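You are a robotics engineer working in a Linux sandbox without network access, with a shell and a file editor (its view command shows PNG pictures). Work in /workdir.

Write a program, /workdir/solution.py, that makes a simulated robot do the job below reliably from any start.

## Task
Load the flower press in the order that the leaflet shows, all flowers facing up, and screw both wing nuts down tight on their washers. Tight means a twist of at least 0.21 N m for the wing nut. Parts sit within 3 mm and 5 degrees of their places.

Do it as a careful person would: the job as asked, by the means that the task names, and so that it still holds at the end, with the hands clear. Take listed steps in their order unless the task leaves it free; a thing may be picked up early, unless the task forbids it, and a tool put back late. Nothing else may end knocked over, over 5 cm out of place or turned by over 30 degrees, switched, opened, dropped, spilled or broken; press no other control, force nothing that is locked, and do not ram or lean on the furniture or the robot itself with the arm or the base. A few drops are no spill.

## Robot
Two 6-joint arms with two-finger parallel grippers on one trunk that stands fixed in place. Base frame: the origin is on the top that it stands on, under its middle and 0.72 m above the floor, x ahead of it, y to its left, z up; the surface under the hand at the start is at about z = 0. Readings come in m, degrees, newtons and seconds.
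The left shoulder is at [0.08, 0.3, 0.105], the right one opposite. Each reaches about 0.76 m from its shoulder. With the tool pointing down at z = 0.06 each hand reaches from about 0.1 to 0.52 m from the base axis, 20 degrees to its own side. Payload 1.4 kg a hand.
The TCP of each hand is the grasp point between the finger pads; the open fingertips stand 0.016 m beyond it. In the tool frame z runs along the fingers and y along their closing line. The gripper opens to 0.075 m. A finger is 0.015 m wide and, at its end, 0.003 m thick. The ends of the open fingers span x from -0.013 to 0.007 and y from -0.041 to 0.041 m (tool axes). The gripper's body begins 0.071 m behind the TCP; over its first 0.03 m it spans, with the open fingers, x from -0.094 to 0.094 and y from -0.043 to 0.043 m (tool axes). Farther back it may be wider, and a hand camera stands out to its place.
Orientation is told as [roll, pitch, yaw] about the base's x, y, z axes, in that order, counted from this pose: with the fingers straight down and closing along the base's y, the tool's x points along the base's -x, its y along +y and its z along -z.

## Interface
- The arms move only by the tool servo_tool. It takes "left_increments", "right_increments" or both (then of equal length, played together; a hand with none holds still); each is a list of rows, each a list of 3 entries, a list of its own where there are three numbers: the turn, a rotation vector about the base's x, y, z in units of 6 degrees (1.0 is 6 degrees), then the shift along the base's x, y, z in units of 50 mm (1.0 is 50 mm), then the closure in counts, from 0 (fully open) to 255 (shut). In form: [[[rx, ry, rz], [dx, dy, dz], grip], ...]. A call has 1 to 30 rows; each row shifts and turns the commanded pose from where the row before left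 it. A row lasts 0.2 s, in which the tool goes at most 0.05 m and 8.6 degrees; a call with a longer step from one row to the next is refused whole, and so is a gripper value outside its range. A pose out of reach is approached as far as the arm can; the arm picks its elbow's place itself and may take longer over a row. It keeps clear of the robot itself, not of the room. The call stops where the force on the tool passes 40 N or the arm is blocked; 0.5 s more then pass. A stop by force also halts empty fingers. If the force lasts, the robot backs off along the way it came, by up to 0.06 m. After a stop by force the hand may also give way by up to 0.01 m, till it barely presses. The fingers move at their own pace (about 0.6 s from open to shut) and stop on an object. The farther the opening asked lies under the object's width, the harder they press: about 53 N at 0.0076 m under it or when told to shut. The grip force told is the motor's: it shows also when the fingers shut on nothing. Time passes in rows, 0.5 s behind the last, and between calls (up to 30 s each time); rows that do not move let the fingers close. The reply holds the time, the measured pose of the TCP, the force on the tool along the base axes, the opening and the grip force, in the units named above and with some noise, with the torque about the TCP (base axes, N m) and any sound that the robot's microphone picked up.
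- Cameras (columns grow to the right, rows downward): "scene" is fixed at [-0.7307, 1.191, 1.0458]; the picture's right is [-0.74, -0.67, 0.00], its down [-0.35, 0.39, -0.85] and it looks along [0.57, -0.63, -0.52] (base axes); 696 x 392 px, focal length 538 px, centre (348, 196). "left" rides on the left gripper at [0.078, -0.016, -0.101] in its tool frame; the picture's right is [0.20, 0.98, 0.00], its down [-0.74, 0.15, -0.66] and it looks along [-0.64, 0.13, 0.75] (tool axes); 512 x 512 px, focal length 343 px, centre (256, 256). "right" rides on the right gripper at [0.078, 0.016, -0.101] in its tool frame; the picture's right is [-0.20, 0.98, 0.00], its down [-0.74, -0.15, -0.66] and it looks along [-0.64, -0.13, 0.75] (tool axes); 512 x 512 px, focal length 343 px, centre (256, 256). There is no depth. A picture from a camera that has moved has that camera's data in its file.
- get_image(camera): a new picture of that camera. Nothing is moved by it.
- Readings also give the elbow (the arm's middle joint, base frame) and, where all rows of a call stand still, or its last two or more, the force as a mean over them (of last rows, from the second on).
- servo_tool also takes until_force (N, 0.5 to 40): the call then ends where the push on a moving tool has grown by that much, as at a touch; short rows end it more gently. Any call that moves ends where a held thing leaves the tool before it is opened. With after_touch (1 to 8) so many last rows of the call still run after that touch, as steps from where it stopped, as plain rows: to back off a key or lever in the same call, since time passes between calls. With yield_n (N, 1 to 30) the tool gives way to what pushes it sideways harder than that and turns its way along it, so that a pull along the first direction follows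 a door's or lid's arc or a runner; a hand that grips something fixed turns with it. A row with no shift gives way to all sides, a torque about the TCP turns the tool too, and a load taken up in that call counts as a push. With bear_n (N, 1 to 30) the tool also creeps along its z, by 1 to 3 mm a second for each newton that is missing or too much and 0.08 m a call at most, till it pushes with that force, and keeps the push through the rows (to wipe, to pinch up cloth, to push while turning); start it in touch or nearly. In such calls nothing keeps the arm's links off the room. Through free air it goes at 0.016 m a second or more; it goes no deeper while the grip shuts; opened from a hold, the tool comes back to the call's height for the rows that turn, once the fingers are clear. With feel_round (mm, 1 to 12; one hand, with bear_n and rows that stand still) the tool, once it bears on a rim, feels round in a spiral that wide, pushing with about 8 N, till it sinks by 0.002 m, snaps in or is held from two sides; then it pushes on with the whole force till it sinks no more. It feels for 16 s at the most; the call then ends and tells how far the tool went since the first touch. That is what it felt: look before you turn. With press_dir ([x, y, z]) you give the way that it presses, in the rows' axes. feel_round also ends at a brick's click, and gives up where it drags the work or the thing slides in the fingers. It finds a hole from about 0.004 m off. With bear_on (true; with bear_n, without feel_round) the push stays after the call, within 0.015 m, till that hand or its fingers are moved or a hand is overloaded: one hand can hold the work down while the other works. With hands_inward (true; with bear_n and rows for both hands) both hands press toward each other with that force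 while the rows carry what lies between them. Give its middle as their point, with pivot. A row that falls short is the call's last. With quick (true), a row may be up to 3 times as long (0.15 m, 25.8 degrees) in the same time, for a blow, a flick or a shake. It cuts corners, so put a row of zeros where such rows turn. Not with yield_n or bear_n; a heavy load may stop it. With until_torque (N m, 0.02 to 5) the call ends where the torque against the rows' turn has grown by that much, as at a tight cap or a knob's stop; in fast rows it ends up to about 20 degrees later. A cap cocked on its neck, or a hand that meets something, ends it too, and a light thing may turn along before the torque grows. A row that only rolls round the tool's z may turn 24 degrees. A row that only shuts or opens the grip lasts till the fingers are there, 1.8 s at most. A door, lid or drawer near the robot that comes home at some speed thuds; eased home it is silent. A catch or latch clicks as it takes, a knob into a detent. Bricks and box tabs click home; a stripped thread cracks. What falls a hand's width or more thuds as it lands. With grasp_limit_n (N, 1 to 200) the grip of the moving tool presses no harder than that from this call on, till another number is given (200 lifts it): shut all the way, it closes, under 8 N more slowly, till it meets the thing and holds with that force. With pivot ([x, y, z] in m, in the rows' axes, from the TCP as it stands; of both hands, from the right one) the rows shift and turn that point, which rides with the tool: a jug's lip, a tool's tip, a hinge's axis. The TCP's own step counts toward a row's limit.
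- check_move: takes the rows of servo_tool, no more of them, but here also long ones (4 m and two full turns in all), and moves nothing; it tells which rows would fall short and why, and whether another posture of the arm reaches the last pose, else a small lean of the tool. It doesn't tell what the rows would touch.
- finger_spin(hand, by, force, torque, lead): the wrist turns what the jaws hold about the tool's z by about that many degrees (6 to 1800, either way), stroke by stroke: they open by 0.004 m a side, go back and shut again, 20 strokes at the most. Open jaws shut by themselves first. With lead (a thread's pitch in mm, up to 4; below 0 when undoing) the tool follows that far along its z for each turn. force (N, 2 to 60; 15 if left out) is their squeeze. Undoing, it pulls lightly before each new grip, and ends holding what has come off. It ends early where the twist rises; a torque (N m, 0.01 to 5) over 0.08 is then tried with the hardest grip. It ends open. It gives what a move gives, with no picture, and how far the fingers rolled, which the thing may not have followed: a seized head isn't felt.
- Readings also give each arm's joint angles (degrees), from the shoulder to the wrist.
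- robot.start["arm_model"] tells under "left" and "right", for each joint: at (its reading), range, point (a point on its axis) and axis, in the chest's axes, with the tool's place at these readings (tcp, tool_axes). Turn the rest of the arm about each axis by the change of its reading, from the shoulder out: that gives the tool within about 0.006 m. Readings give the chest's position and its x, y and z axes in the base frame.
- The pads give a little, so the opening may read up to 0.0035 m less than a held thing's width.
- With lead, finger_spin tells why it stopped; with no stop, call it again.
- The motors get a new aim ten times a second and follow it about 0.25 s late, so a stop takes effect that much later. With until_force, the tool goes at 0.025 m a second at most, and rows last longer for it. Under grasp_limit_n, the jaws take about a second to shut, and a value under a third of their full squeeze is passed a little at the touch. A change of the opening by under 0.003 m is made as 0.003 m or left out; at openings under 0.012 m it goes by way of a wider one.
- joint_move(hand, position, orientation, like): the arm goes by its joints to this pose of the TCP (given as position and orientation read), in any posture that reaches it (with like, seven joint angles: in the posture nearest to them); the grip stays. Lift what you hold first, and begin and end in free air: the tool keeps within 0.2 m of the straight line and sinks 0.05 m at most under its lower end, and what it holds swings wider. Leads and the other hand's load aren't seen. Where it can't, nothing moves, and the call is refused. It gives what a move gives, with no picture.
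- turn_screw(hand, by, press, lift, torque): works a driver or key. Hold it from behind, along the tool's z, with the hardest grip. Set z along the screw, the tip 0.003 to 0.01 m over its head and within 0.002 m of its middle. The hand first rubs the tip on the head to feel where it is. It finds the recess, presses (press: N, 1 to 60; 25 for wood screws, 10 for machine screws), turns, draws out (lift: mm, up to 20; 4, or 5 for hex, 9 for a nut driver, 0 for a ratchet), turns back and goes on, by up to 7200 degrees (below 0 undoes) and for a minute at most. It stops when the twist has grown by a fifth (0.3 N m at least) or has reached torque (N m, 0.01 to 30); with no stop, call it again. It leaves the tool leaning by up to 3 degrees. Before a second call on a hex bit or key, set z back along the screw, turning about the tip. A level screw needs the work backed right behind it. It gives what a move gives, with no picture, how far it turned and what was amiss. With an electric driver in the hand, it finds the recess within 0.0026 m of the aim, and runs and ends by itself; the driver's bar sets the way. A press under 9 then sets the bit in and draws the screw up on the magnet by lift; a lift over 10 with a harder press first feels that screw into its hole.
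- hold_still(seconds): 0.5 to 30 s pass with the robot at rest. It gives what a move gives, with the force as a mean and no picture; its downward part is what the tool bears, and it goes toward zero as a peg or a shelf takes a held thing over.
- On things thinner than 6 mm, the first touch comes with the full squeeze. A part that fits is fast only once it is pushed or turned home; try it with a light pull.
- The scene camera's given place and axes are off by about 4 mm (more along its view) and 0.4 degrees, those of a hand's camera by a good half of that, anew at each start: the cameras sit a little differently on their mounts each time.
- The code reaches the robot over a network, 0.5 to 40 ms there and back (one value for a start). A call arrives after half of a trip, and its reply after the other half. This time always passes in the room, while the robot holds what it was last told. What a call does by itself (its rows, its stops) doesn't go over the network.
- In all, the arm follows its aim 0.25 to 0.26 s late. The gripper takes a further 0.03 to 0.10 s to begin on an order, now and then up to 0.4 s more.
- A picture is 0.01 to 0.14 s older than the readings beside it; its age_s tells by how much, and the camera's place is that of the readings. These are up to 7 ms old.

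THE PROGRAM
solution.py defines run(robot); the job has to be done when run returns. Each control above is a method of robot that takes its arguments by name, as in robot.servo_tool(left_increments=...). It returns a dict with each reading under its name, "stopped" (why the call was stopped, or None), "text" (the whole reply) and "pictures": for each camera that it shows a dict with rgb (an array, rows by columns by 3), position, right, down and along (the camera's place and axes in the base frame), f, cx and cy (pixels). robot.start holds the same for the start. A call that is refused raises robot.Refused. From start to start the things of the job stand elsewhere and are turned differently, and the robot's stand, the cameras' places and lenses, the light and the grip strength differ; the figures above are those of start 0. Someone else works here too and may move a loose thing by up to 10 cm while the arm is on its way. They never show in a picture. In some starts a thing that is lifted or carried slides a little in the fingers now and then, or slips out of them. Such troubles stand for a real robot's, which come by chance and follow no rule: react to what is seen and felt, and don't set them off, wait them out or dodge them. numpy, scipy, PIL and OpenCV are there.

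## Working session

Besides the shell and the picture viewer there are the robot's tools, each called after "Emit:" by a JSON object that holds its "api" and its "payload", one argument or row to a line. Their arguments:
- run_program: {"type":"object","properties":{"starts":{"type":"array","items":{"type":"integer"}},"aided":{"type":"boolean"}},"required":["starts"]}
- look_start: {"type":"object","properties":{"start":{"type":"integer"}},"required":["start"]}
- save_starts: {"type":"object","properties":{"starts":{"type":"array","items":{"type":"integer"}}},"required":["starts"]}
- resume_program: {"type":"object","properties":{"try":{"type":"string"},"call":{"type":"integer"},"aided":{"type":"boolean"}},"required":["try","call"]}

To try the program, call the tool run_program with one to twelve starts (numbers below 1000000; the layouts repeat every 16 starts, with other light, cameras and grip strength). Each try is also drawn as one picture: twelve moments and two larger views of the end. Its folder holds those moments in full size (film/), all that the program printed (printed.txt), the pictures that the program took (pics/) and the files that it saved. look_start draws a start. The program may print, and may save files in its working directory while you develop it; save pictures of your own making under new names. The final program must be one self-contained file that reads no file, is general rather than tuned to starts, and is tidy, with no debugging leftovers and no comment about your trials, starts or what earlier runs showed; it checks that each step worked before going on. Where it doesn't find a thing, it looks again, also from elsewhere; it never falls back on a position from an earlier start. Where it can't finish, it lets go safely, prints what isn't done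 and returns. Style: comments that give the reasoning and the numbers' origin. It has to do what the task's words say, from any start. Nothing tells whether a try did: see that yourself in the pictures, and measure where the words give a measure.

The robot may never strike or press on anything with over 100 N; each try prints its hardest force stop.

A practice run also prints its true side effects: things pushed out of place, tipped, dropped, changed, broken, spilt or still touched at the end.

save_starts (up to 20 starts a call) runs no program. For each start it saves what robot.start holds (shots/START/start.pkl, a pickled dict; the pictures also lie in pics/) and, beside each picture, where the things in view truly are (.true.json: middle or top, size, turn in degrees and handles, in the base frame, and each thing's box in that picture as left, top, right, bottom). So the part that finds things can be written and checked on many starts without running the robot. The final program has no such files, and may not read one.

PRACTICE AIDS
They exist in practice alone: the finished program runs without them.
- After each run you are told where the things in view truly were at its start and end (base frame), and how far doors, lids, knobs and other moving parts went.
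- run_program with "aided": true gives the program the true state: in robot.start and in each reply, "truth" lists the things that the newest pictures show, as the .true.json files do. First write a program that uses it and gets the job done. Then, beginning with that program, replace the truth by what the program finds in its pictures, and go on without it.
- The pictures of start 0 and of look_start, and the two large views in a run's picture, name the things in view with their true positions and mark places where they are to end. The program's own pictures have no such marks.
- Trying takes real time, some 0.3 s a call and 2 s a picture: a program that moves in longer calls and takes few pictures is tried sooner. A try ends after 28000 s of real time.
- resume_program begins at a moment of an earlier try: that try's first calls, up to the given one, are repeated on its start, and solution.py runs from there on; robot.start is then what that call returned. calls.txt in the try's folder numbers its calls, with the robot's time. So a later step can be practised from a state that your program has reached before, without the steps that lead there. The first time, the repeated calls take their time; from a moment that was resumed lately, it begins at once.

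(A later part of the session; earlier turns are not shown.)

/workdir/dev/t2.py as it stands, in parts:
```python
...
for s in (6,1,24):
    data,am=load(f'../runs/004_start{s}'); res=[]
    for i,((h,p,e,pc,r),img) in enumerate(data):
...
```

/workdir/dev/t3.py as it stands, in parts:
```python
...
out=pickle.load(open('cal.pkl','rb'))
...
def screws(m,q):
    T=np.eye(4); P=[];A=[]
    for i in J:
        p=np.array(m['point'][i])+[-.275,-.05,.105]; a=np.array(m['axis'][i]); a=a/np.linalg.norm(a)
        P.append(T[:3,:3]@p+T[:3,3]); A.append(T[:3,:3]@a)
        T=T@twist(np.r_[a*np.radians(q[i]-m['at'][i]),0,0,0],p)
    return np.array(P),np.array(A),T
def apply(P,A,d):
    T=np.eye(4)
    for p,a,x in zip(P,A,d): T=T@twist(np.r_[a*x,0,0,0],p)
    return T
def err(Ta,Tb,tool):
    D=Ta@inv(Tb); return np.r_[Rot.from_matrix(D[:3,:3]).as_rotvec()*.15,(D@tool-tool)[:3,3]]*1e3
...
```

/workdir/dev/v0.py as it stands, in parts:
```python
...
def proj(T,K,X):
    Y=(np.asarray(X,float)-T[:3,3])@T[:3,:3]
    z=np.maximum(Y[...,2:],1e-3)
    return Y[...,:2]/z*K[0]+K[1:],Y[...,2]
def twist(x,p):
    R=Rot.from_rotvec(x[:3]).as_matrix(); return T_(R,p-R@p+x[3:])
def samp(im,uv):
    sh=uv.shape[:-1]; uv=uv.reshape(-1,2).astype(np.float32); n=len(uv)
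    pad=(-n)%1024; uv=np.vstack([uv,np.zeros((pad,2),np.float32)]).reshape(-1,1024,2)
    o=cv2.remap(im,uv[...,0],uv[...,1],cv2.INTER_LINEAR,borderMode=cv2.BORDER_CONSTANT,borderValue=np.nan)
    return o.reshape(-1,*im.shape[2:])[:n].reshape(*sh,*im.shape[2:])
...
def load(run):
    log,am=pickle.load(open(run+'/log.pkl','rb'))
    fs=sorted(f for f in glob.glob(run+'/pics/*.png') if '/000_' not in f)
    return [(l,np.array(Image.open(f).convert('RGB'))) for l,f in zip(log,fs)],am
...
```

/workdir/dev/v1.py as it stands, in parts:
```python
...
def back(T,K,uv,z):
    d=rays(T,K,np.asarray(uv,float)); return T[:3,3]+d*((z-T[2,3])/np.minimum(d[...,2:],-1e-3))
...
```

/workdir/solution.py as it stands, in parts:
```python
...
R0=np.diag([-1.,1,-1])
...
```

```bash
cd /workdir/dev; cat > t4.py <<'EOF'
exec(open('t3.py').read().split('for s,(res,am)')[0])
import sys
s=int(sys.argv[1]); res,am=out[s]
for i,(h,T,T0,tool,r,w,fr,H) in enumerate(res):
    if h!='left': continue
    q=np.array(r[h+'_joint angles']); P,A,Tf=screws(am[h],q)
    x=least_squares(lambda x:err(T,apply(P,A,x)@T0,tool),np.zeros(6)).x
    sd=np.sqrt(np.diag(np.linalg.inv(H)))*.3
    print(i,q[J],np.degrees(x).round(2),err(T,T0,tool)[3:].round(1),'%d %.2f'%(w,fr),(sd[3:]*1e3).round(2))
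EOF
python3 t4.py 1
```

```text
0 [ -0.1 -14.4 113.7  80.6  89.6   0.4] [ 0.38 -3.99  2.31 -2.27 -1.49  1.55] [-1.7 -6.6 -0.1] 810 0.66 [0.08 0.08 0.04]
1 [-21.4 -11.3 120.3  71.2  90.  -20.9] [-1.89 -3.56  2.15 -2.08 -2.3  -0.93] [-0.8 -0.5 -0.2] 583 0.63 [0.08 0.08 0.05]
2 [  4.7  -3.3 124.8  58.8  89.7   4.1] [-0.41  0.31 -0.94 -3.04 -1.61  0.69] [17.4 -5.1  0.5] 462 0.75 [0.05 0.05 0.04]
3 [ 26.1  -9.5 110.1  79.5  89.6  25.6] [ 1.46 -3.43  2.52 -2.8  -1.38  2.58] [-4.7 -9.5 -0.5] 1697 0.73 [0.06 0.06 0.03]
4 [ 43.4  -2.  107.6  74.8  89.8  -1. ] [ 1.89 -3.3   3.15 -3.33 -1.09  3.24] [-9.4 -8.7 -2.5] 1822 0.75 [0.05 0.05 0.03]
5 [ 49.6  13.4  86.   80.3  89.8 -39.8] [ 1.39 -2.98  3.63 -3.74 -0.95  2.9 ] [-9.7 -6.8 -1.9] 2142 0.76 [0.08 0.06 0.03]
6 [ 51.8  16.7  90.7  72.7  89.8 -38.8] [ 1.12 -2.94  3.75 -3.83 -1.13  2.44] [-9.4 -5.7 -2. ] 2355 0.75 [0.05 0.04 0.02]
7 [ 54.4  14.5  94.1  72.   89.8 -36.1] [ 1.45 -2.7   3.6  -3.79 -1.03  2.71] [-10.6  -6.3  -3.2] 2191 0.75 [0.05 0.05 0.03]
8 [ 51.9  16.6  91.2  72.1  89.8 -37.7] [ 1.37 -3.    3.86 -3.91 -1.16  2.49] [-10.6  -6.5  -2.2] 2353 0.76 [0.05 0.04 0.02]
9 [ 49.4  19.5  87.2  72.8  89.8 -40.2] [ 1.13 -3.13  4.07 -4.07 -1.22  2.28] [-9.6 -6.3 -1.6] 2471 0.76 [0.05 0.04 0.02]
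10 [ 51.8  17.1  90.7  72.6  89.8 -38.7] [ 1.18 -2.85  3.79 -3.86 -1.13  2.4 ] [-9.6 -5.8 -2.7] 2370 0.75 [0.05 0.04 0.02]
11 [ 49.8  13.6  95.3  71.7  89.8 -39.8] [ 1.37 -2.86  3.55 -3.6  -1.15  2.55] [-10.2  -6.4  -2.3] 2465 0.74 [0.04 0.04 0.02]
12 [ 51.8  16.6  91.2  71.9  89.8 -38.7] [ 1.08 -3.03  3.93 -3.98 -1.16  2.39] [-9.3 -5.4 -2.3] 2349 0.75 [0.05 0.04 0.02]
13 [ 53.7  20.2  86.4  73.1  89.8 -36.8] [ 1.12 -2.9   3.98 -4.1  -1.13  2.42] [-9.6 -5.9 -2.4] 2235 0.72 [0.05 0.04 0.02]
14 [ 51.8  17.1  90.8  72.6  89.8 -37.8] [ 1.33 -2.89  3.86 -3.91 -1.17  2.48] [-10.5  -6.4  -2.8] 2386 0.75 [0.05 0.04 0.02]
15 [ 51.8  17.2  93.9  69.2  89.8 -37.8] [ 1.32 -2.9   3.77 -3.85 -1.15  2.48] [-10.4  -6.2  -2.2] 2381 0.74 [0.04 0.04 0.02]
16 [ 51.8  17.1  91.1  71.9  89.8 -37.8] [ 1.31 -2.89  3.87 -3.98 -1.19  2.47] [-10.3  -6.5  -2.8] 2368 0.75 [0.05 0.04 0.02]
17 [ 50.9  17.6  89.8  72.2  89.9 -29.8] [ 1.33 -3.    3.9  -3.98 -1.22  2.39] [-10.4  -7.   -2.2] 2387 0.75 [0.04 0.04 0.02]
18 [ 51.7  17.   90.8  72.3  89.8 -37.7] [ 1.1  -2.95  3.93 -3.98 -1.11  2.52] [-9.4 -5.4 -2.7] 2356 0.75 [0.05 0.04 0.02]
19 [ 52.6  15.8  92.2  72.2  89.8 -46.8] [ 1.17 -2.7   3.61 -3.76 -1.07  2.63] [-9.4 -5.5 -2.8] 2363 0.73 [0.05 0.04 0.02]
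20 [ 51.8  16.7  91.   72.2  89.8 -38.9] [ 1.43 -2.94  3.79 -3.9  -1.1   2.41] [-10.5  -6.8  -2.1] 2357 0.75 [0.05 0.04 0.02]
21 [ 46.9  -0.7 113.2  68.   89.9 -92.4] [ 1.25 -2.99  2.85 -2.77 -1.17  2.37] [-8.3 -4.4 -0.6] 2237 0.75 [0.04 0.03 0.02]
22 [ 44.2   6.3 106.   67.9  89.9 -46.5] [ 1.38 -3.23  3.38 -3.22 -1.08  2.42] [-9.5 -5.8 -1.4] 1919 0.77 [0.05 0.04 0.03]
23 [ 37.8   9.5 102.2  68.1  89.9  -3. ] [ 1.36 -3.47  3.76 -3.76 -1.14  2.3 ] [-8.3 -8.1 -1.2] 2043 0.66 [0.03 0.04 0.02]
24 [ 31.3   7.6 104.5  68.   89.9  40.7] [ 1.26 -3.25  3.28 -3.64 -1.08  2.24] [-4.9 -9.2  0.4] 1826 0.78 [0.05 0.04 0.04]
25 [ 28.3   1.7 111.   67.7  90.   77.5] [ 1.1  -3.    2.63 -3.21 -1.12  2.07] [-2.4 -8.6  2.4] 2447 0.75 [0.05 0.04 0.02]
26 [47.7 22.9 84.8 71.8 89.8 78. ] [ 1.37 -2.03  2.77 -3.84 -0.77  2.55] [ -5.3 -11.2   0.9] 3031 0.75 [0.03 0.02 0.02]
27 [54.6 39.1 59.8 80.9 89.8 25.2] [ 0.98 -2.23  3.87 -4.35 -1.2   2.38] [ -7.4 -10.4  -1.9] 1310 0.78 [0.06 0.06 0.06]
28 [ 60.4  38.9  60.6  81.2  89.9 -28.8] [ 0.99 -2.91  5.33 -5.2  -1.08  2.36] [-9.6 -6.6 -4.6] 1716 0.74 [0.05 0.06 0.03]
29 [ 63.5  28.7  76.8  74.8  89.9 -85.9] [ 1.03 -2.14  3.75 -4.11 -0.93  2.29] [-8.7 -4.8 -3.2] 1359 0.73 [0.07 0.06 0.03]
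30 [ 70.5   7.3 104.9  61.1 108.1 -21.1] [ 2.05 -1.75  2.64 -2.74 -0.9   3.3 ] [-14.   -5.3  -5.1] 1920 0.74 [0.03 0.04 0.04]
31 [ 53.6  23.8  83.6  84.   74.5 -37.6] [ 1.04 -2.94  4.05 -4.97 -1.3   2.47] [-7.8 -7.4 -3.7] 1562 0.74 [0.05 0.08 0.06]
32 [ 62.8  28.1  79.6  87.3  92.  -27.5] [ 1.46 -2.25  3.59 -4.53 -1.75  2.78] [-12.   -8.5  -6.9] 2134 0.73 [0.04 0.07 0.03]
33 [ 52.   -2.6 113.1  53.   71.9 -36.4] [ 1.86 -3.05  3.21 -3.55  0.01  2.65] [-10.1  -5.    0.8] 825 0.73 [0.06 0.08 0.08]
34 [ 62.2  13.9 105.6  55.2  85.2   1.1] [ 1.47 -2.49  3.36 -3.99 -1.02  2.59] [-11.1  -6.3  -1.5] 1763 0.70 [0.02 0.04 0.03]
35 [62.6 30.4 75.5 67.5 91.7 61. ] [ 1.26 -1.49  2.82 -4.08 -0.66  2.4 ] [ -7.9 -10.9  -1.2] 1603 0.68 [0.03 0.03 0.03]
36 [ 35.8  -9.6 109.6  73.2  89.6  35.5] [ 1.78 -3.26  2.56 -2.94 -0.92  2.84] [-6.1 -9.5  0.9] 1892 0.74 [0.05 0.06 0.04]
37 [-11.  -11.4 110.9  76.5  85.3 -11.2] [-1.35 -4.09  2.61 -2.43 -1.89 -0.07] [-1.9 -1.3  1.1] 480 0.69 [0.14 0.17 0.15]
```

```bash
cd /workdir/dev; cat > t5.py <<'EOF'
exec(open('t3.py').read().split('for s,(res,am)')[0])
for s,(res,am) in out.items():
  for hand in('left',):
    D=[];qp=np.array(am[hand]['at']); bl=np.zeros(6)
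    for h,T,T0,tool,r,w,fr,H in res:
        if h!=hand: continue
        q=np.array(r[h+'_joint angles']); P,A,Tf=screws(am[h],q)
        bl=np.clip(bl+(q-qp)[J]/.15,-1,1)
        D.append(dict(T=T,T0=T0,tool=tool,P=P,A=A,q=q[J],bl=bl,w=w)); qp=q
    def model(x,d):
        P,A=d['P'],d['A']; dl=x[:6]+x[6:12]*d['bl']
        tau=lambda i,c:np.cross(c-P[i],[0,0,-1.])@A[i]
        w=P[5]; e=P[2]; g=(P[5]+d['tool'][:3,3])/2
        dl+=x[12:18]*np.array([0,tau(1,e*.3+P[3]*.35+g*.35),tau(2,P[3]*.5+g*.5),tau(3,g),tau(4,g),tau(5,g)])
        u=np.radians(d['q']-[45,15,90,72,90,0])
        dl+=x[30:36]*u+x[36:42]*u*u
        return twist(x[24:30],np.array([-.215,.25,0]))@apply(P,A,dl)@d['T0']@twist(x[18:24],np.zeros(3))
    e0=np.array([err(d['T'],d['T0'],d['tool']) for d in D]); 
    good=[d for d,e in zip(D,e0) if np.linalg.norm(e[3:5]-np.median(e0[:,3:5],0))<14]
    for name,idx in [('base',range(24,30)),('gain',range(30,36)),('gain2',range(30,42)),('all',range(24,42))]:
        I=np.r_[np.arange(24),list(idx)]
        def full(y): x=np.zeros(42); x[I]=y; return x
        f=lambda y:np.r_[np.array([err(d['T'],model(full(y),d),d['tool']) for d in good]).ravel(),y*3,y[18:21]/.005*.3,y[21:24]/.002*.3]
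        x=full(least_squares(f,np.zeros(len(I)),loss='soft_l1',f_scale=.5).x)
        e=np.array([err(d['T'],model(x,d),d['tool']) for d in good])
        print(s,name,'rms',e.std(0).round(2),'off',np.degrees(x[:6]).round(1),'bl',np.degrees(x[6:12]).round(2),'g',np.degrees(x[12:18]).round(1),'\n    cam',np.degrees(x[18:21]).round(2),(x[21:24]*1e3).round(1),'base',np.degrees(x[24:27]).round(2),(x[27:30]*1e3).round(1),'gain',np.degrees(x[30:42]).round(2))
EOF
python3 t5.py 1
```

```text
6 base rms [0.33 0.25 0.18 0.37 0.39 0.34] off [ 0.1  0.   0.7 -0.2  0.9 -0.9] bl [-0.12 -0.04  0.   -0.04 -0.06 -0.09] g [-0.   1.6 -0.8  5.5  6.8  0.2] 
    cam [-0.1   0.03  0.02] [ 0.3 -0.4 -2.5] base [-0.08 -0.89 -0.14] [ 1.9 -1.1 -2.2] gain [0. 0. 0. 0. 0. 0. 0. 0. 0. 0. 0. 0.]
6 gain rms [0.68 0.3  0.25 0.47 0.47 0.51] off [ 0.6 -0.5 -0.3 -0.3  1.4 -0.5] bl [-0.13 -0.06  0.   -0.02 -0.01 -0.09] g [-0.   1.9  2.8  5.6  6.9 -1.8] 
    cam [0.02 0.03 0.03] [ 0.3 -1.2 -1.4] base [0. 0. 0.] [0. 0. 0.] gain [-0.27  0.49  0.24  0.03 -0.48 -0.    0.    0.    0.    0.    0.    0.  ]
6 gain2 rms [0.66 0.3  0.25 0.44 0.44 0.51] off [ 0.6 -1.4  0.4 -0.5  1.4 -0.5] bl [-0.13 -0.06 -0.   -0.01  0.   -0.09] g [ 0.   5.7  0.8  6.2  8.5 -1.9] 
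    cam [0.05 0.02 0.03] [ 0.3 -0.6 -2.2] base [0. 0. 0.] [0. 0. 0.] gain [-0.35 -0.48  0.21 -0.01 -0.16  0.   -0.16  0.07  0.34 -1.91  1.43  0.  ]
6 all rms [0.33 0.23 0.17 0.36 0.35 0.31] off [ 0.2 -0.7  0.6  0.3  0.8 -0.9] bl [-0.12 -0.04  0.   -0.03 -0.05 -0.08] g [-0.   4.1 -2.8  3.7  5.7 -0.2] 
    cam [-0.11  0.02  0.01] [ 0.3 -0.1 -2.8] base [ 0.06 -0.85 -0.16] [ 1.9 -0.4 -4.7] gain [-0.08 -0.57  0.13 -0.45  0.05 -0.02 -0.09  0.79 -0.07 -1.32  1.17  0.01]
1 base rms [0.28 0.29 0.21 0.38 0.51 0.25] off [-0.3 -0.3  1.2 -4.  -2.   0.7] bl [-0.09 -0.05 -0.01 -0.03 -0.07 -0.06] g [-0.   1.5  0.5  5.5  5.9  1.6] 
    cam [ 0.07 -0.16 -0.04] [-1.7 -0.2 -3.1] base [ 0.39 -0.96  0.31] [-10.2   3.    1.7] gain [0. 0. 0. 0. 0. 0. 0. 0. 0. 0. 0. 0.]
1 gain rms [0.98 0.59 0.51 0.61 2.28 1.29] off [ 1.  -7.4  7.  -4.3 -1.2  2.2] bl [-0.11 -0.07 -0.03 -0.07  0.07 -0.02] g [ -0.   21.2 -13.7  14.6  12.8   0. ] 
    cam [0.18 0.02 0.06] [-1.7  1.1 -4.1] base [0. 0. 0.] [0. 0. 0.] gain [ 0.44 -2.08  0.88  1.4  -0.77 -0.11  0.    0.    0.    0.    0.    0.  ]
1 gain2 rms [1.11 0.71 1.14 0.7  1.5  1.12] off [ 1.  -4.3  4.8 -4.1 -1.2  2.2] bl [-0.1  -0.06 -0.02 -0.04  0.03 -0.03] g [-0.   8.4 -5.4 12.1 11.8 -0.9] 
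    cam [0.15 0.05 0.08] [-1.7  0.6 -3.8] base [0. 0. 0.] [0. 0. 0.] gain [ 0.53  1.15  0.91  0.97 -0.51 -0.13 -0.88 -0.77 -0.4  -6.19 -2.66 -0.04]
1 all rms [0.29 0.28 0.19 0.35 0.48 0.23] off [-0.3 -0.9  1.  -3.5 -2.   0.7] bl [-0.09 -0.04 -0.   -0.02 -0.05 -0.06] g [-0.   3.6 -0.9  4.   3.7  1.4] 
    cam [ 0.03 -0.17 -0.05] [-1.6  0.1 -3.2] base [ 0.47 -0.94  0.3 ] [-10.3   3.5  -0.6] gain [-0.05 -0.53  0.09 -0.39 -0.18 -0.    0.03  0.62 -0.23 -1.53  1.3  -0.03]
24 base rms [0.29 0.25 0.15 0.38 0.45 0.32] off [ 0.   0.1  0.3  3.6 -2.7  6.4] bl [-0.13 -0.04  0.   -0.04 -0.05 -0.08] g [-0.   1.7  0.1  5.7  6.7 -1.5] 
    cam [-0.05  0.27  0.22] [-0.4  0.6 -3.4] base [ 0.25 -0.97 -0.03] [17.4 12.2 -3.1] gain [0. 0. 0. 0. 0. 0. 0. 0. 0. 0. 0. 0.]
24 gain rms [0.91 0.4  0.51 1.15 2.17 1.  ] off [-2.9  1.5 -1.7  2.7 -1.5  3.6] bl [-0.14 -0.05  0.01 -0.05 -0.12 -0.05] g [ 0.  -3.  10.   5.3 -2.5 -2.1] 
    cam [-0.04  0.08  0.14] [-1.1  0.6 -5.4] base [0. 0. 0.] [0. 0. 0.] gain [ 1.24 -0.9  -2.48 -2.25  0.5  -0.18  0.    0.    0.    0.    0.    0.  ]
24 gain2 rms [0.71 0.51 0.53 1.19 1.66 1.08] off [-2.8  0.8  0.4  2.4 -1.5  3.6] bl [-0.14 -0.05  0.01 -0.07 -0.14 -0.07] g [  0.    0.1   2.4   3.6 -12.   -3.7] 
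    cam [-0.25  0.03  0.09] [-1.   1.4 -6.2] base [0. 0. 0.] [0. 0. 0.] gain [ 1.27 -1.7  -2.43 -1.75 -1.31 -0.19 -1.91  1.28 -1.07  9.91  0.01 -0.05]
24 all rms [0.27 0.24 0.16 0.37 0.44 0.3 ] off [-0.  -1.6  1.5  3.9 -2.7  6.3] bl [-0.14 -0.03  0.01 -0.04 -0.05 -0.08] g [-0.   8.4 -5.5  6.1  3.8 -0.7] 
    cam [-0.1   0.26  0.21] [-0.4  0.7 -3.4] base [ 0.25 -0.98  0.  ] [17.4 11.8 -4.8] gain [ 0.13 -1.68 -0.04 -0.2  -0.25 -0.02  0.1   0.59 -0.14  0.63 -0.43 -0.03]
```

```bash
cd /workdir/dev; cat > t6.py <<'EOF'
from v1 import *
from scipy.optimize import least_squares
np.set_printoptions(linewidth=200,suppress=True)
out=pickle.load(open('cal.pkl','rb'))
def edges(ch,T,K,X,D,rng=4):
    p,_=proj(T,K,X); t=proj(T,K,X+D*1e-3)[0]-p; t/=np.linalg.norm(t,axis=1)[:,None]; n=np.c_[-t[:,1],t[:,0]]
    s=np.arange(-rng,rng+.01,.25)
    pr=np.mean([samp(ch,p[:,None]+s[None,:,None]*n[:,None]+k*t[:,None]) for k in(-1,0,1)],0)
    g=np.abs(pr[:,4:]-pr[:,:-4]); g=np.nan_to_num(g); j=g.argmax(1); 
    w=np.clip(g-.5*g.max(1)[:,None],0,None); w=w*(np.abs(np.arange(g.shape[1])-j[:,None])<8); o=(w*s[2:-2]).sum(1)/(w.sum(1)+1e-9)
    return p+o[:,None]*n,n,(g.max(1)>20)&np.isfinite(pr).all(1)&(np.abs(o)<rng-1)
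for s in (6,1,24):
  data,am=load(f'../runs/004_start{s}')
  for idx,sl in [(0,[.145,.227,.309]),(3,[.145,.227]),(38,[-.309,-.227]),(41,[-.227,-.145])]:
    (h,p,e,pc,r),img=data[idx]; T=out[s][0][idx][1]; K=np.array([pc['f'],pc['cx']-.5,pc['cy']-.5])
    ch=cv2.GaussianBlur(img[...,0].astype(np.float32),(0,0),.6)
    for y in sl:
        z=.019 if y>0 else .017
        res=[]
        for nm,X,D,k in [('x-',np.c_[np.full(20,-.1),y+np.linspace(-.02,.02,20),np.full(20,z)],[0,1,0],0),('x+',np.c_[np.full(20,.1),y+np.linspace(-.02,.02,20),np.full(20,z)],[0,1,0],0),
                 ('y-n',np.c_[np.linspace(-.09,-.03,30),np.full(30,y-.027),np.full(30,z)],[1,0,0],1),('y+n',np.c_[np.linspace(-.09,-.03,30),np.full(30,y+.027),np.full(30,z)],[1,0,0],1),
                 ('y-f',np.c_[np.linspace(.03,.09,30),np.full(30,y-.027),np.full(30,z)],[1,0,0],1),('y+f',np.c_[np.linspace(.03,.09,30),np.full(30,y+.027),np.full(30,z)],[1,0,0],1)]:
            uv,n,ok=edges(ch,T,K,X,np.array(D,float))
            res.append('%s %5.2f'%(nm,np.median((back(T,K,uv,z)-X)[ok,k])*1e3 if ok.sum()>8 else np.nan))
        print(s,idx,y,*res, 'cam',T[:3,3].round(3))
EOF
python3 t6.py
```

```text
6 0 0.145 x-   nan x+   nan y-n -0.14 y+n  0.00 y-f -0.12 y+f   nan cam [-0.135  0.232  0.239]
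6 0 0.227 x- -0.32 x+  0.47 y-n -0.26 y+n  0.02 y-f -0.21 y+f  0.18 cam [-0.135  0.232  0.239]
6 0 0.309 x- -0.37 x+  0.82 y-n -0.45 y+n  0.39 y-f -0.20 y+f  0.63 cam [-0.135  0.232  0.239]
6 3 0.145 x- -0.34 x+  0.52 y-n  0.12 y+n  0.31 y-f  0.04 y+f  0.45 cam [-0.136  0.135  0.237]
6 3 0.227 x- -0.34 x+  0.72 y-n -0.36 y+n  0.43 y-f -0.00 y+f   nan cam [-0.136  0.135  0.237]
6 38 -0.309 x- -0.32 x+  0.67 y-n -0.06 y+n  0.41 y-f -0.05 y+f  0.56 cam [-0.132 -0.295  0.238]
6 38 -0.227 x-   nan x+   nan y-n -0.27 y+n  0.32 y-f -0.19 y+f  0.52 cam [-0.132 -0.295  0.238]
6 41 -0.227 x-   nan x+  0.14 y-n  0.10 y+n  0.33 y-f -0.01 y+f   nan cam [-0.131 -0.174  0.235]
6 41 -0.145 x- -0.33 x+  0.27 y-n -0.17 y+n  0.03 y-f -0.10 y+f  0.30 cam [-0.131 -0.174  0.235]
1 0 0.145 x-   nan x+   nan y-n -0.16 y+n -0.00 y-f -0.15 y+f   nan cam [-0.139  0.227  0.236]
1 0 0.227 x- -0.38 x+   nan y-n -0.32 y+n  0.07 y-f -0.20 y+f  0.37 cam [-0.139  0.227  0.236]
1 0 0.309 x- -0.43 x+  1.40 y-n -1.01 y+n  0.60 y-f -0.70 y+f  1.10 cam [-0.139  0.227  0.236]
1 3 0.145 x- -0.36 x+   nan y-n  0.14 y+n  0.40 y-f  0.04 y+f  0.48 cam [-0.142  0.128  0.237]
1 3 0.227 x- -0.35 x+  0.58 y-n -1.20 y+n  0.35 y-f -1.14 y+f   nan cam [-0.142  0.128  0.237]
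1 38 -0.309 x- -0.43 x+  0.95 y-n -0.49 y+n  0.53 y-f -0.74 y+f  0.69 cam [-0.133 -0.29   0.243]
1 38 -0.227 x-   nan x+   nan y-n -0.82 y+n  0.23 y-f   nan y+f  0.48 cam [-0.133 -0.29   0.243]
1 41 -0.227 x- -0.54 x+  1.08 y-n -0.48 y+n  0.38 y-f -0.71 y+f  0.53 cam [-0.135 -0.175  0.243]
1 41 -0.145 x- -0.52 x+  1.12 y-n -0.61 y+n  0.30 y-f -0.66 y+f  0.62 cam [-0.135 -0.175  0.243]
24 0 0.145 x-   nan x+   nan y-n -0.04 y+n  0.13 y-f  0.01 y+f   nan cam [-0.124  0.224  0.251]
24 0 0.227 x- -0.29 x+  0.19 y-n -0.16 y+n  0.12 y-f -0.12 y+f  0.26 cam [-0.124  0.224  0.251]
24 0 0.309 x- -0.30 x+  0.41 y-n -0.63 y+n  0.34 y-f -0.45 y+f  0.51 cam [-0.124  0.224  0.251]
24 3 0.145 x- -0.36 x+  0.46 y-n  0.14 y+n  0.34 y-f  0.12 y+f  0.49 cam [-0.129  0.132  0.25 ]
24 3 0.227 x- -0.41 x+  0.57 y-n -0.66 y+n  0.42 y-f -0.19 y+f  0.71 cam [-0.129  0.132  0.25 ]
24 38 -0.309 x- -0.36 x+  0.58 y-n -0.06 y+n  0.29 y-f -0.16 y+f  0.37 cam [-0.136 -0.289  0.234]
24 38 -0.227 x-   nan x+   nan y-n -0.36 y+n  0.16 y-f -0.27 y+f  0.33 cam [-0.136 -0.289  0.234]
24 41 -0.227 x-   nan x+ -0.13 y-n  0.01 y+n  0.24 y-f  0.00 y+f  0.29 cam [-0.143 -0.161  0.234]
24 41 -0.145 x- -0.34 x+ -0.03 y-n -0.23 y+n -0.09 y-f -0.16 y+f  0.12 cam [-0.143 -0.161  0.234]
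```

```bash
cd /workdir/dev; cat > t7.py <<'EOF'
exec(open('t3.py').read().split('for s,(res,am)')[0])
for s in (6,24):
  log,am=pickle.load(open(f'../runs/004_start{s}/log.pkl','rb')); qp=np.array(am['left']['at'])
  for h,p,e,pc,r in log[:30]:
    q=np.array(r[h+'_joint angles']); P,A,Tf=screws(am[h],q)
    tool=T_(Rot.from_euler('xyz',r[h+'_orientation'],degrees=True).as_matrix()@R0,np.array(r[h+'_position'])-[.275,.05,0])
    cm=T_(Rot.from_euler('xyz',e,degrees=True).as_matrix()@R0,np.array(p)-[.275,.05,0])
    x=least_squares(lambda x:err(cm,apply(P,A,x)@tool,tool),np.zeros(6)).x
    print(' '.join('%6.1f:%5.2f'%(a,b) for a,b in zip((q-qp)[J],np.degrees(x))),' ',r['left_force'],r['left_wrist_torque']); qp=q
  print()
EOF
python3 t7.py
```

```text
  -0.3:-0.03  -18.7:-0.18   14.6: 0.04    4.3: 0.43    0.1: 0.40   -0.4:-0.33   [3.0, -0.3, 2.2] [-0.05, -0.02, 0.03]
 -21.3:-0.12    3.1: 0.11    6.5: 0.10   -9.1:-0.47    0.3: 0.12  -21.1:-0.52   [-1.1, -0.6, 2.6] [-0.04, 0.03, 0.04]
  26.0:-0.07    8.1: 0.13    4.7:-0.01  -12.8:-0.40   -0.3: 0.32   25.0: 0.43   [0.8, -0.6, 2.4] [-0.03, 0.09, -0.05]
  21.3: 0.12   -6.3:-0.09  -14.8:-0.19   20.7: 0.41    0.0: 0.49   21.4: 0.52   [-0.5, 0.3, -3.6] [-0.05, -0.01, -0.06]
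  17.4: 0.09    7.8: 0.05   -2.6:-0.13   -4.5:-0.42    0.1: 0.29  -26.8:-0.31   [-3.4, 4.1, -2.5] [0.0, 0.06, 0.06]
   6.4: 0.04   15.3: 0.06  -21.5:-0.11    5.4: 0.43    0.1: 0.18  -38.3:-0.66   [-4.3, 5.3, -3.4] [-0.11, 0.02, 0.02]
   1.8: 0.19    3.2: 0.38    4.7:-0.19   -7.6:-0.10    0.0: 0.20    0.9: 0.49   [1.1, 0.6, 3.0] [0.07, 0.07, -0.06]
   2.7: 0.19   -2.2:-0.22    3.3: 0.08   -0.7:-0.26    0.0: 0.21    2.6: 0.59   [4.2, -5.3, 1.5] [0.04, 0.05, -0.07]
  -2.5: 0.15    2.2: 0.28   -3.2:-0.21    0.1: 0.39    0.0: 0.23   -1.9:-0.25   [-4.5, 5.2, -2.2] [-0.06, 0.03, 0.03]
  -2.5: 0.08    3.1: 0.01   -4.1: 0.20    1.0: 0.29    0.0: 0.17   -2.4:-0.32   [-5.3, 5.2, -1.8] [-0.06, -0.04, 0.05]
   2.5: 0.10   -2.5:-0.33    3.8: 0.14   -0.4:-0.22    0.0: 0.19    1.8: 0.40   [3.9, -5.7, 0.8] [0.05, 0.03, -0.05]
  -1.9:-0.13   -3.5:-0.22    4.5: 0.01   -1.0:-0.20    0.0: 0.18   -1.3:-0.53   [4.1, -4.6, 2.2] [0.04, 0.09, 0.05]
   1.9: 0.09    2.8: 0.36   -3.9:-0.41    0.3: 0.50    0.0: 0.23    1.3: 0.39   [-3.7, 6.2, -2.8] [-0.04, -0.04, -0.03]
   1.9: 0.18    3.6: 0.37   -4.7:-0.52    1.0: 0.69    0.0: 0.28    1.8: 0.48   [-3.4, 7.0, -3.3] [-0.05, -0.05, -0.07]
  -1.8:-0.04   -3.2:-0.08    4.3:-0.01   -0.2:-0.32    0.0: 0.19   -1.0:-0.34   [4.2, -5.5, 1.5] [0.03, 0.04, 0.06]
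  -0.1: 0.05    0.1: 0.16    2.9: 0.03   -3.4:-0.24    0.0: 0.22   -0.1:-0.25   [-0.3, -1.4, 3.0] [0.03, 0.05, 0.04]
   0.0: 0.10   -0.1:-0.03   -2.5:-0.45    2.5: 0.58    0.0: 0.20   -0.1:-0.20   [-0.9, 1.0, -3.0] [-0.03, -0.04, 0.04]
  -1.1: 0.13    0.8: 0.11   -1.6:-0.07    0.5: 0.39    0.0: 0.25    8.1: 0.63   [-4.6, 5.6, -2.5] [-0.04, -0.03, -0.02]
   1.0: 0.25   -0.9: 0.10    1.5:-0.35    0.0: 0.20    0.0: 0.22   -8.2:-0.05   [4.8, -5.5, 1.3] [0.0, 0.03, 0.04]
   1.0: 0.16   -0.9:-0.20    1.1: 0.10    0.0:-0.26    0.0: 0.20   -8.9:-0.24   [4.3, -4.9, 0.9] [-0.01, 0.02, 0.05]
  -0.9: 0.10    0.9: 0.06   -1.4:-0.00    0.0: 0.03    0.0: 0.20    8.3: 0.50   [-5.1, 5.1, -1.8] [-0.02, 0.04, -0.02]
  -5.0:-0.03  -17.3:-0.36   22.2: 0.32   -4.2:-0.57    0.1: 0.07  -54.3:-0.33   [2.4, -5.2, 2.0] [0.04, 0.04, 0.06]
  -2.7: 0.07    7.0: 0.08   -7.4:-0.12   -0.1:-0.11    0.0: 0.14   46.3: 0.77   [-4.7, 3.4, -2.2] [0.01, -0.01, -0.03]
  -6.3: 0.00    3.3: 0.09   -3.8:-0.14    0.2: 0.25    0.0: 0.11   43.9: 0.60   [-5.9, 3.4, -1.6] [-0.02, -0.07, -0.07]
  -6.5: 0.03   -2.3:-0.31    2.8: 0.21   -0.1:-0.11    0.0: 0.05   43.3: 0.73   [4.5, -3.6, 0.7] [-0.03, 0.04, -0.07]
  -3.2: 0.22   -5.9:-0.06    6.3:-0.02   -0.3:-0.35    0.0: 0.11   37.0: 0.82   [5.2, -2.5, 2.0] [0.06, 0.04, -0.06]
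  19.5: 0.06   21.2: 0.47  -25.8:-0.76    3.9: 0.78    0.0: 0.10    0.6:-0.54   [-6.4, 4.7, -3.0] [-0.1, 0.02, 0.02]
   7.0: 0.07   16.1: 0.24  -25.0:-0.16    9.0: 0.32   -0.1: 0.14  -53.0:-0.53   [-5.0, 8.0, -1.5] [-0.07, 0.03, 0.06]
   5.7: 0.12    0.1:-0.50    0.4: 0.46    0.5:-0.64    0.0: 0.19  -54.5:-0.28   [2.2, -4.0, 0.2] [0.04, 0.07, 0.07]
   3.3:-0.01  -10.2:-0.26   16.0: 0.07   -6.0:-0.30    0.0: 0.13  -56.7:-0.40   [4.8, -7.3, 1.7] [0.03, 0.03, 0.02]

   0.0:-0.18  -18.6:-0.31   14.2: 0.36    4.6: 0.06    0.0: 0.30   -0.2:-0.68   [2.3, -1.4, 0.6] [-0.04, -0.01, 0.07]
 -20.8:-0.83    3.0: 0.09    6.3: 0.48   -9.1:-0.80    0.3: 0.02  -20.7:-1.33   [-0.3, -0.8, 1.6] [-0.05, 0.05, 0.08]
  25.4:-0.13    8.0: 0.24    5.8:-0.69  -13.7: 0.16   -0.2: 0.22   24.1: 0.57   [-1.6, 1.4, 1.0] [-0.03, 0.03, -0.1]
  21.5:-0.21   -6.5: 0.23  -15.5:-0.13   22.0:-0.29   -0.1: 0.31   21.5: 0.49   [0.4, -0.5, -3.3] [-0.06, -0.04, -0.09]
  17.2:-0.04    8.1:-0.06   -2.5:-0.15   -5.3:-0.30    0.0: 0.29  -26.3:-0.84   [-3.4, 3.2, -1.1] [0.03, 0.03, 0.07]
   6.0: 0.20   15.3:-0.08  -21.6: 0.04    5.4: 0.34    0.2: 0.11  -38.9:-0.70   [-3.5, 5.0, -3.9] [-0.09, 0.0, 0.04]
   2.4:-0.06    3.4: 0.08    4.6:-0.01   -7.6:-0.05    0.0: 0.14    1.0: 0.44   [0.3, 0.1, 2.4] [0.04, 0.05, -0.05]
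   2.8:-0.07   -2.0:-0.57    3.0: 0.48   -0.5:-0.39   -0.1: 0.15    2.7: 0.43   [5.0, -4.8, 2.0] [0.0, 0.07, -0.09]
  -2.7:-0.10    1.9: 0.25   -2.9:-0.17    0.2: 0.21    0.1: 0.10   -1.6:-0.70   [-4.9, 5.1, -2.7] [-0.05, -0.04, 0.1]
  -2.7: 0.13    2.9: 0.16   -4.0:-0.01    1.0: 0.22    0.0: 0.18   -2.7:-0.37   [-5.9, 5.1, -2.7] [-0.04, -0.03, 0.08]
   2.5: 0.12   -2.3:-0.46    3.9: 0.10   -0.7:-0.12    0.0: 0.12    1.5: 0.62   [5.3, -4.5, 2.3] [0.04, 0.05, -0.07]
  -1.8:-0.21   -3.5:-0.38    4.4:-0.01   -0.8:-0.24    0.0: 0.13   -0.8:-0.71   [0.8, -4.1, -0.3] [0.03, 0.05, 0.04]
   1.9:-0.09    3.1:-0.08   -4.5: 0.15    0.4: 0.22    0.0: 0.11    0.9: 0.41   [-3.7, 5.8, -3.4] [-0.08, 0.02, -0.03]
   2.0:-0.12    3.4: 0.17   -4.5:-0.12    1.2: 0.33    0.0: 0.16    2.0: 0.48   [-3.3, 5.8, -2.5] [-0.05, 0.0, -0.08]
  -1.9:-0.08   -3.2:-0.23    4.6: 0.06   -0.6:-0.32    0.0: 0.14   -0.9:-0.68   [3.9, -6.3, 2.4] [0.04, 0.06, 0.05]
   0.0:-0.13    0.0: 0.06    2.7: 0.35   -3.1:-0.48    0.0: 0.08    0.0:-0.63   [-0.2, -0.9, 1.6] [0.03, 0.07, 0.04]
   0.0:-0.12   -0.1:-0.11   -2.4:-0.31    2.5: 0.30    0.0: 0.16    0.0:-0.62   [-0.5, -0.1, -3.9] [-0.06, 0.0, 0.11]
  -1.2: 0.04    0.8:-0.02   -1.6: 0.18    0.5:-0.03   -0.1: 0.19    7.5: 0.84   [-4.3, 5.2, -2.3] [0.0, -0.09, -0.04]
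   0.9: 0.24   -0.4:-0.47    1.1: 0.28    0.0:-0.22    0.0: 0.20   -7.5:-0.56   [4.2, -4.9, 1.9] [-0.03, 0.04, 0.06]
   0.9: 0.21   -1.4:-0.31    1.5: 0.27   -0.4:-0.24    0.1: 0.13   -9.1:-0.59   [4.8, -4.6, 1.2] [0.04, 0.04, 0.03]
  -0.8: 0.07    0.4: 0.48   -1.0:-0.32    0.1: 0.14    0.0: 0.11    7.7: 0.77   [-3.8, 3.8, -1.5] [0.0, 0.01, -0.1]
  -5.1: 0.14  -17.3:-0.02   22.6:-0.19   -4.6:-0.19    0.0: 0.08  -53.8:-0.46   [2.6, -4.1, 1.0] [0.04, 0.04, 0.08]
  -2.6: 0.14    7.2: 0.33   -7.5:-0.53   -0.1: 0.27    0.0: 0.07   45.9: 0.94   [-2.2, 2.5, -1.7] [-0.01, -0.02, -0.08]
  -6.2:-0.03    3.4: 0.10   -4.3:-0.05    0.7: 0.05    0.0: 0.11   43.9: 0.77   [-3.8, 2.5, -2.2] [-0.05, 0.0, -0.08]
  -6.5:-0.05   -2.2:-0.33    2.9: 0.16   -0.1:-0.27    0.0: 0.11   43.4: 0.85   [1.8, -3.0, -1.2] [0.0, 0.02, -0.04]
  -3.3: 0.35   -5.8:-0.17    6.2:-0.02   -0.5:-0.14    0.0: 0.13   36.8: 1.15   [5.0, -3.5, 1.6] [0.02, 0.04, -0.07]
  19.9:-0.30   21.4: 0.18  -26.9: 0.32    5.1:-0.32    0.0: 0.14    0.9:-0.50   [-5.2, 5.5, -3.5] [-0.1, -0.02, 0.06]
   6.6:-0.00   16.0:-0.10  -24.4: 0.49    8.1: 0.01    0.0: 0.14  -52.6:-0.90   [-5.7, 8.4, -2.7] [-0.09, 0.01, 0.1]
   5.8:-0.02   -0.2:-0.52    1.0: 0.44    0.3:-0.63    0.0: 0.06  -54.2:-0.92   [4.5, -6.3, 1.6] [0.01, 0.06, 0.08]
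   3.0: 0.22  -10.3: 0.03   16.2:-0.27   -6.4: 0.04    0.0: 0.01  -57.3:-0.48   [4.2, -6.9, 1.5] [0.07, 0.01, 0.07]
```

```bash
cd /workdir; ls . dev runs
```

```text
.:
dev
pics
runs
shots
solution.py
start0

dev:
cal.pkl
t1.py
t2.py
t3.py
t4.py
t5.py
t6.py
t7.py
v0.py
v1.py

runs:
002_start1
003_start2
004_start1
004_start24
004_start6
```

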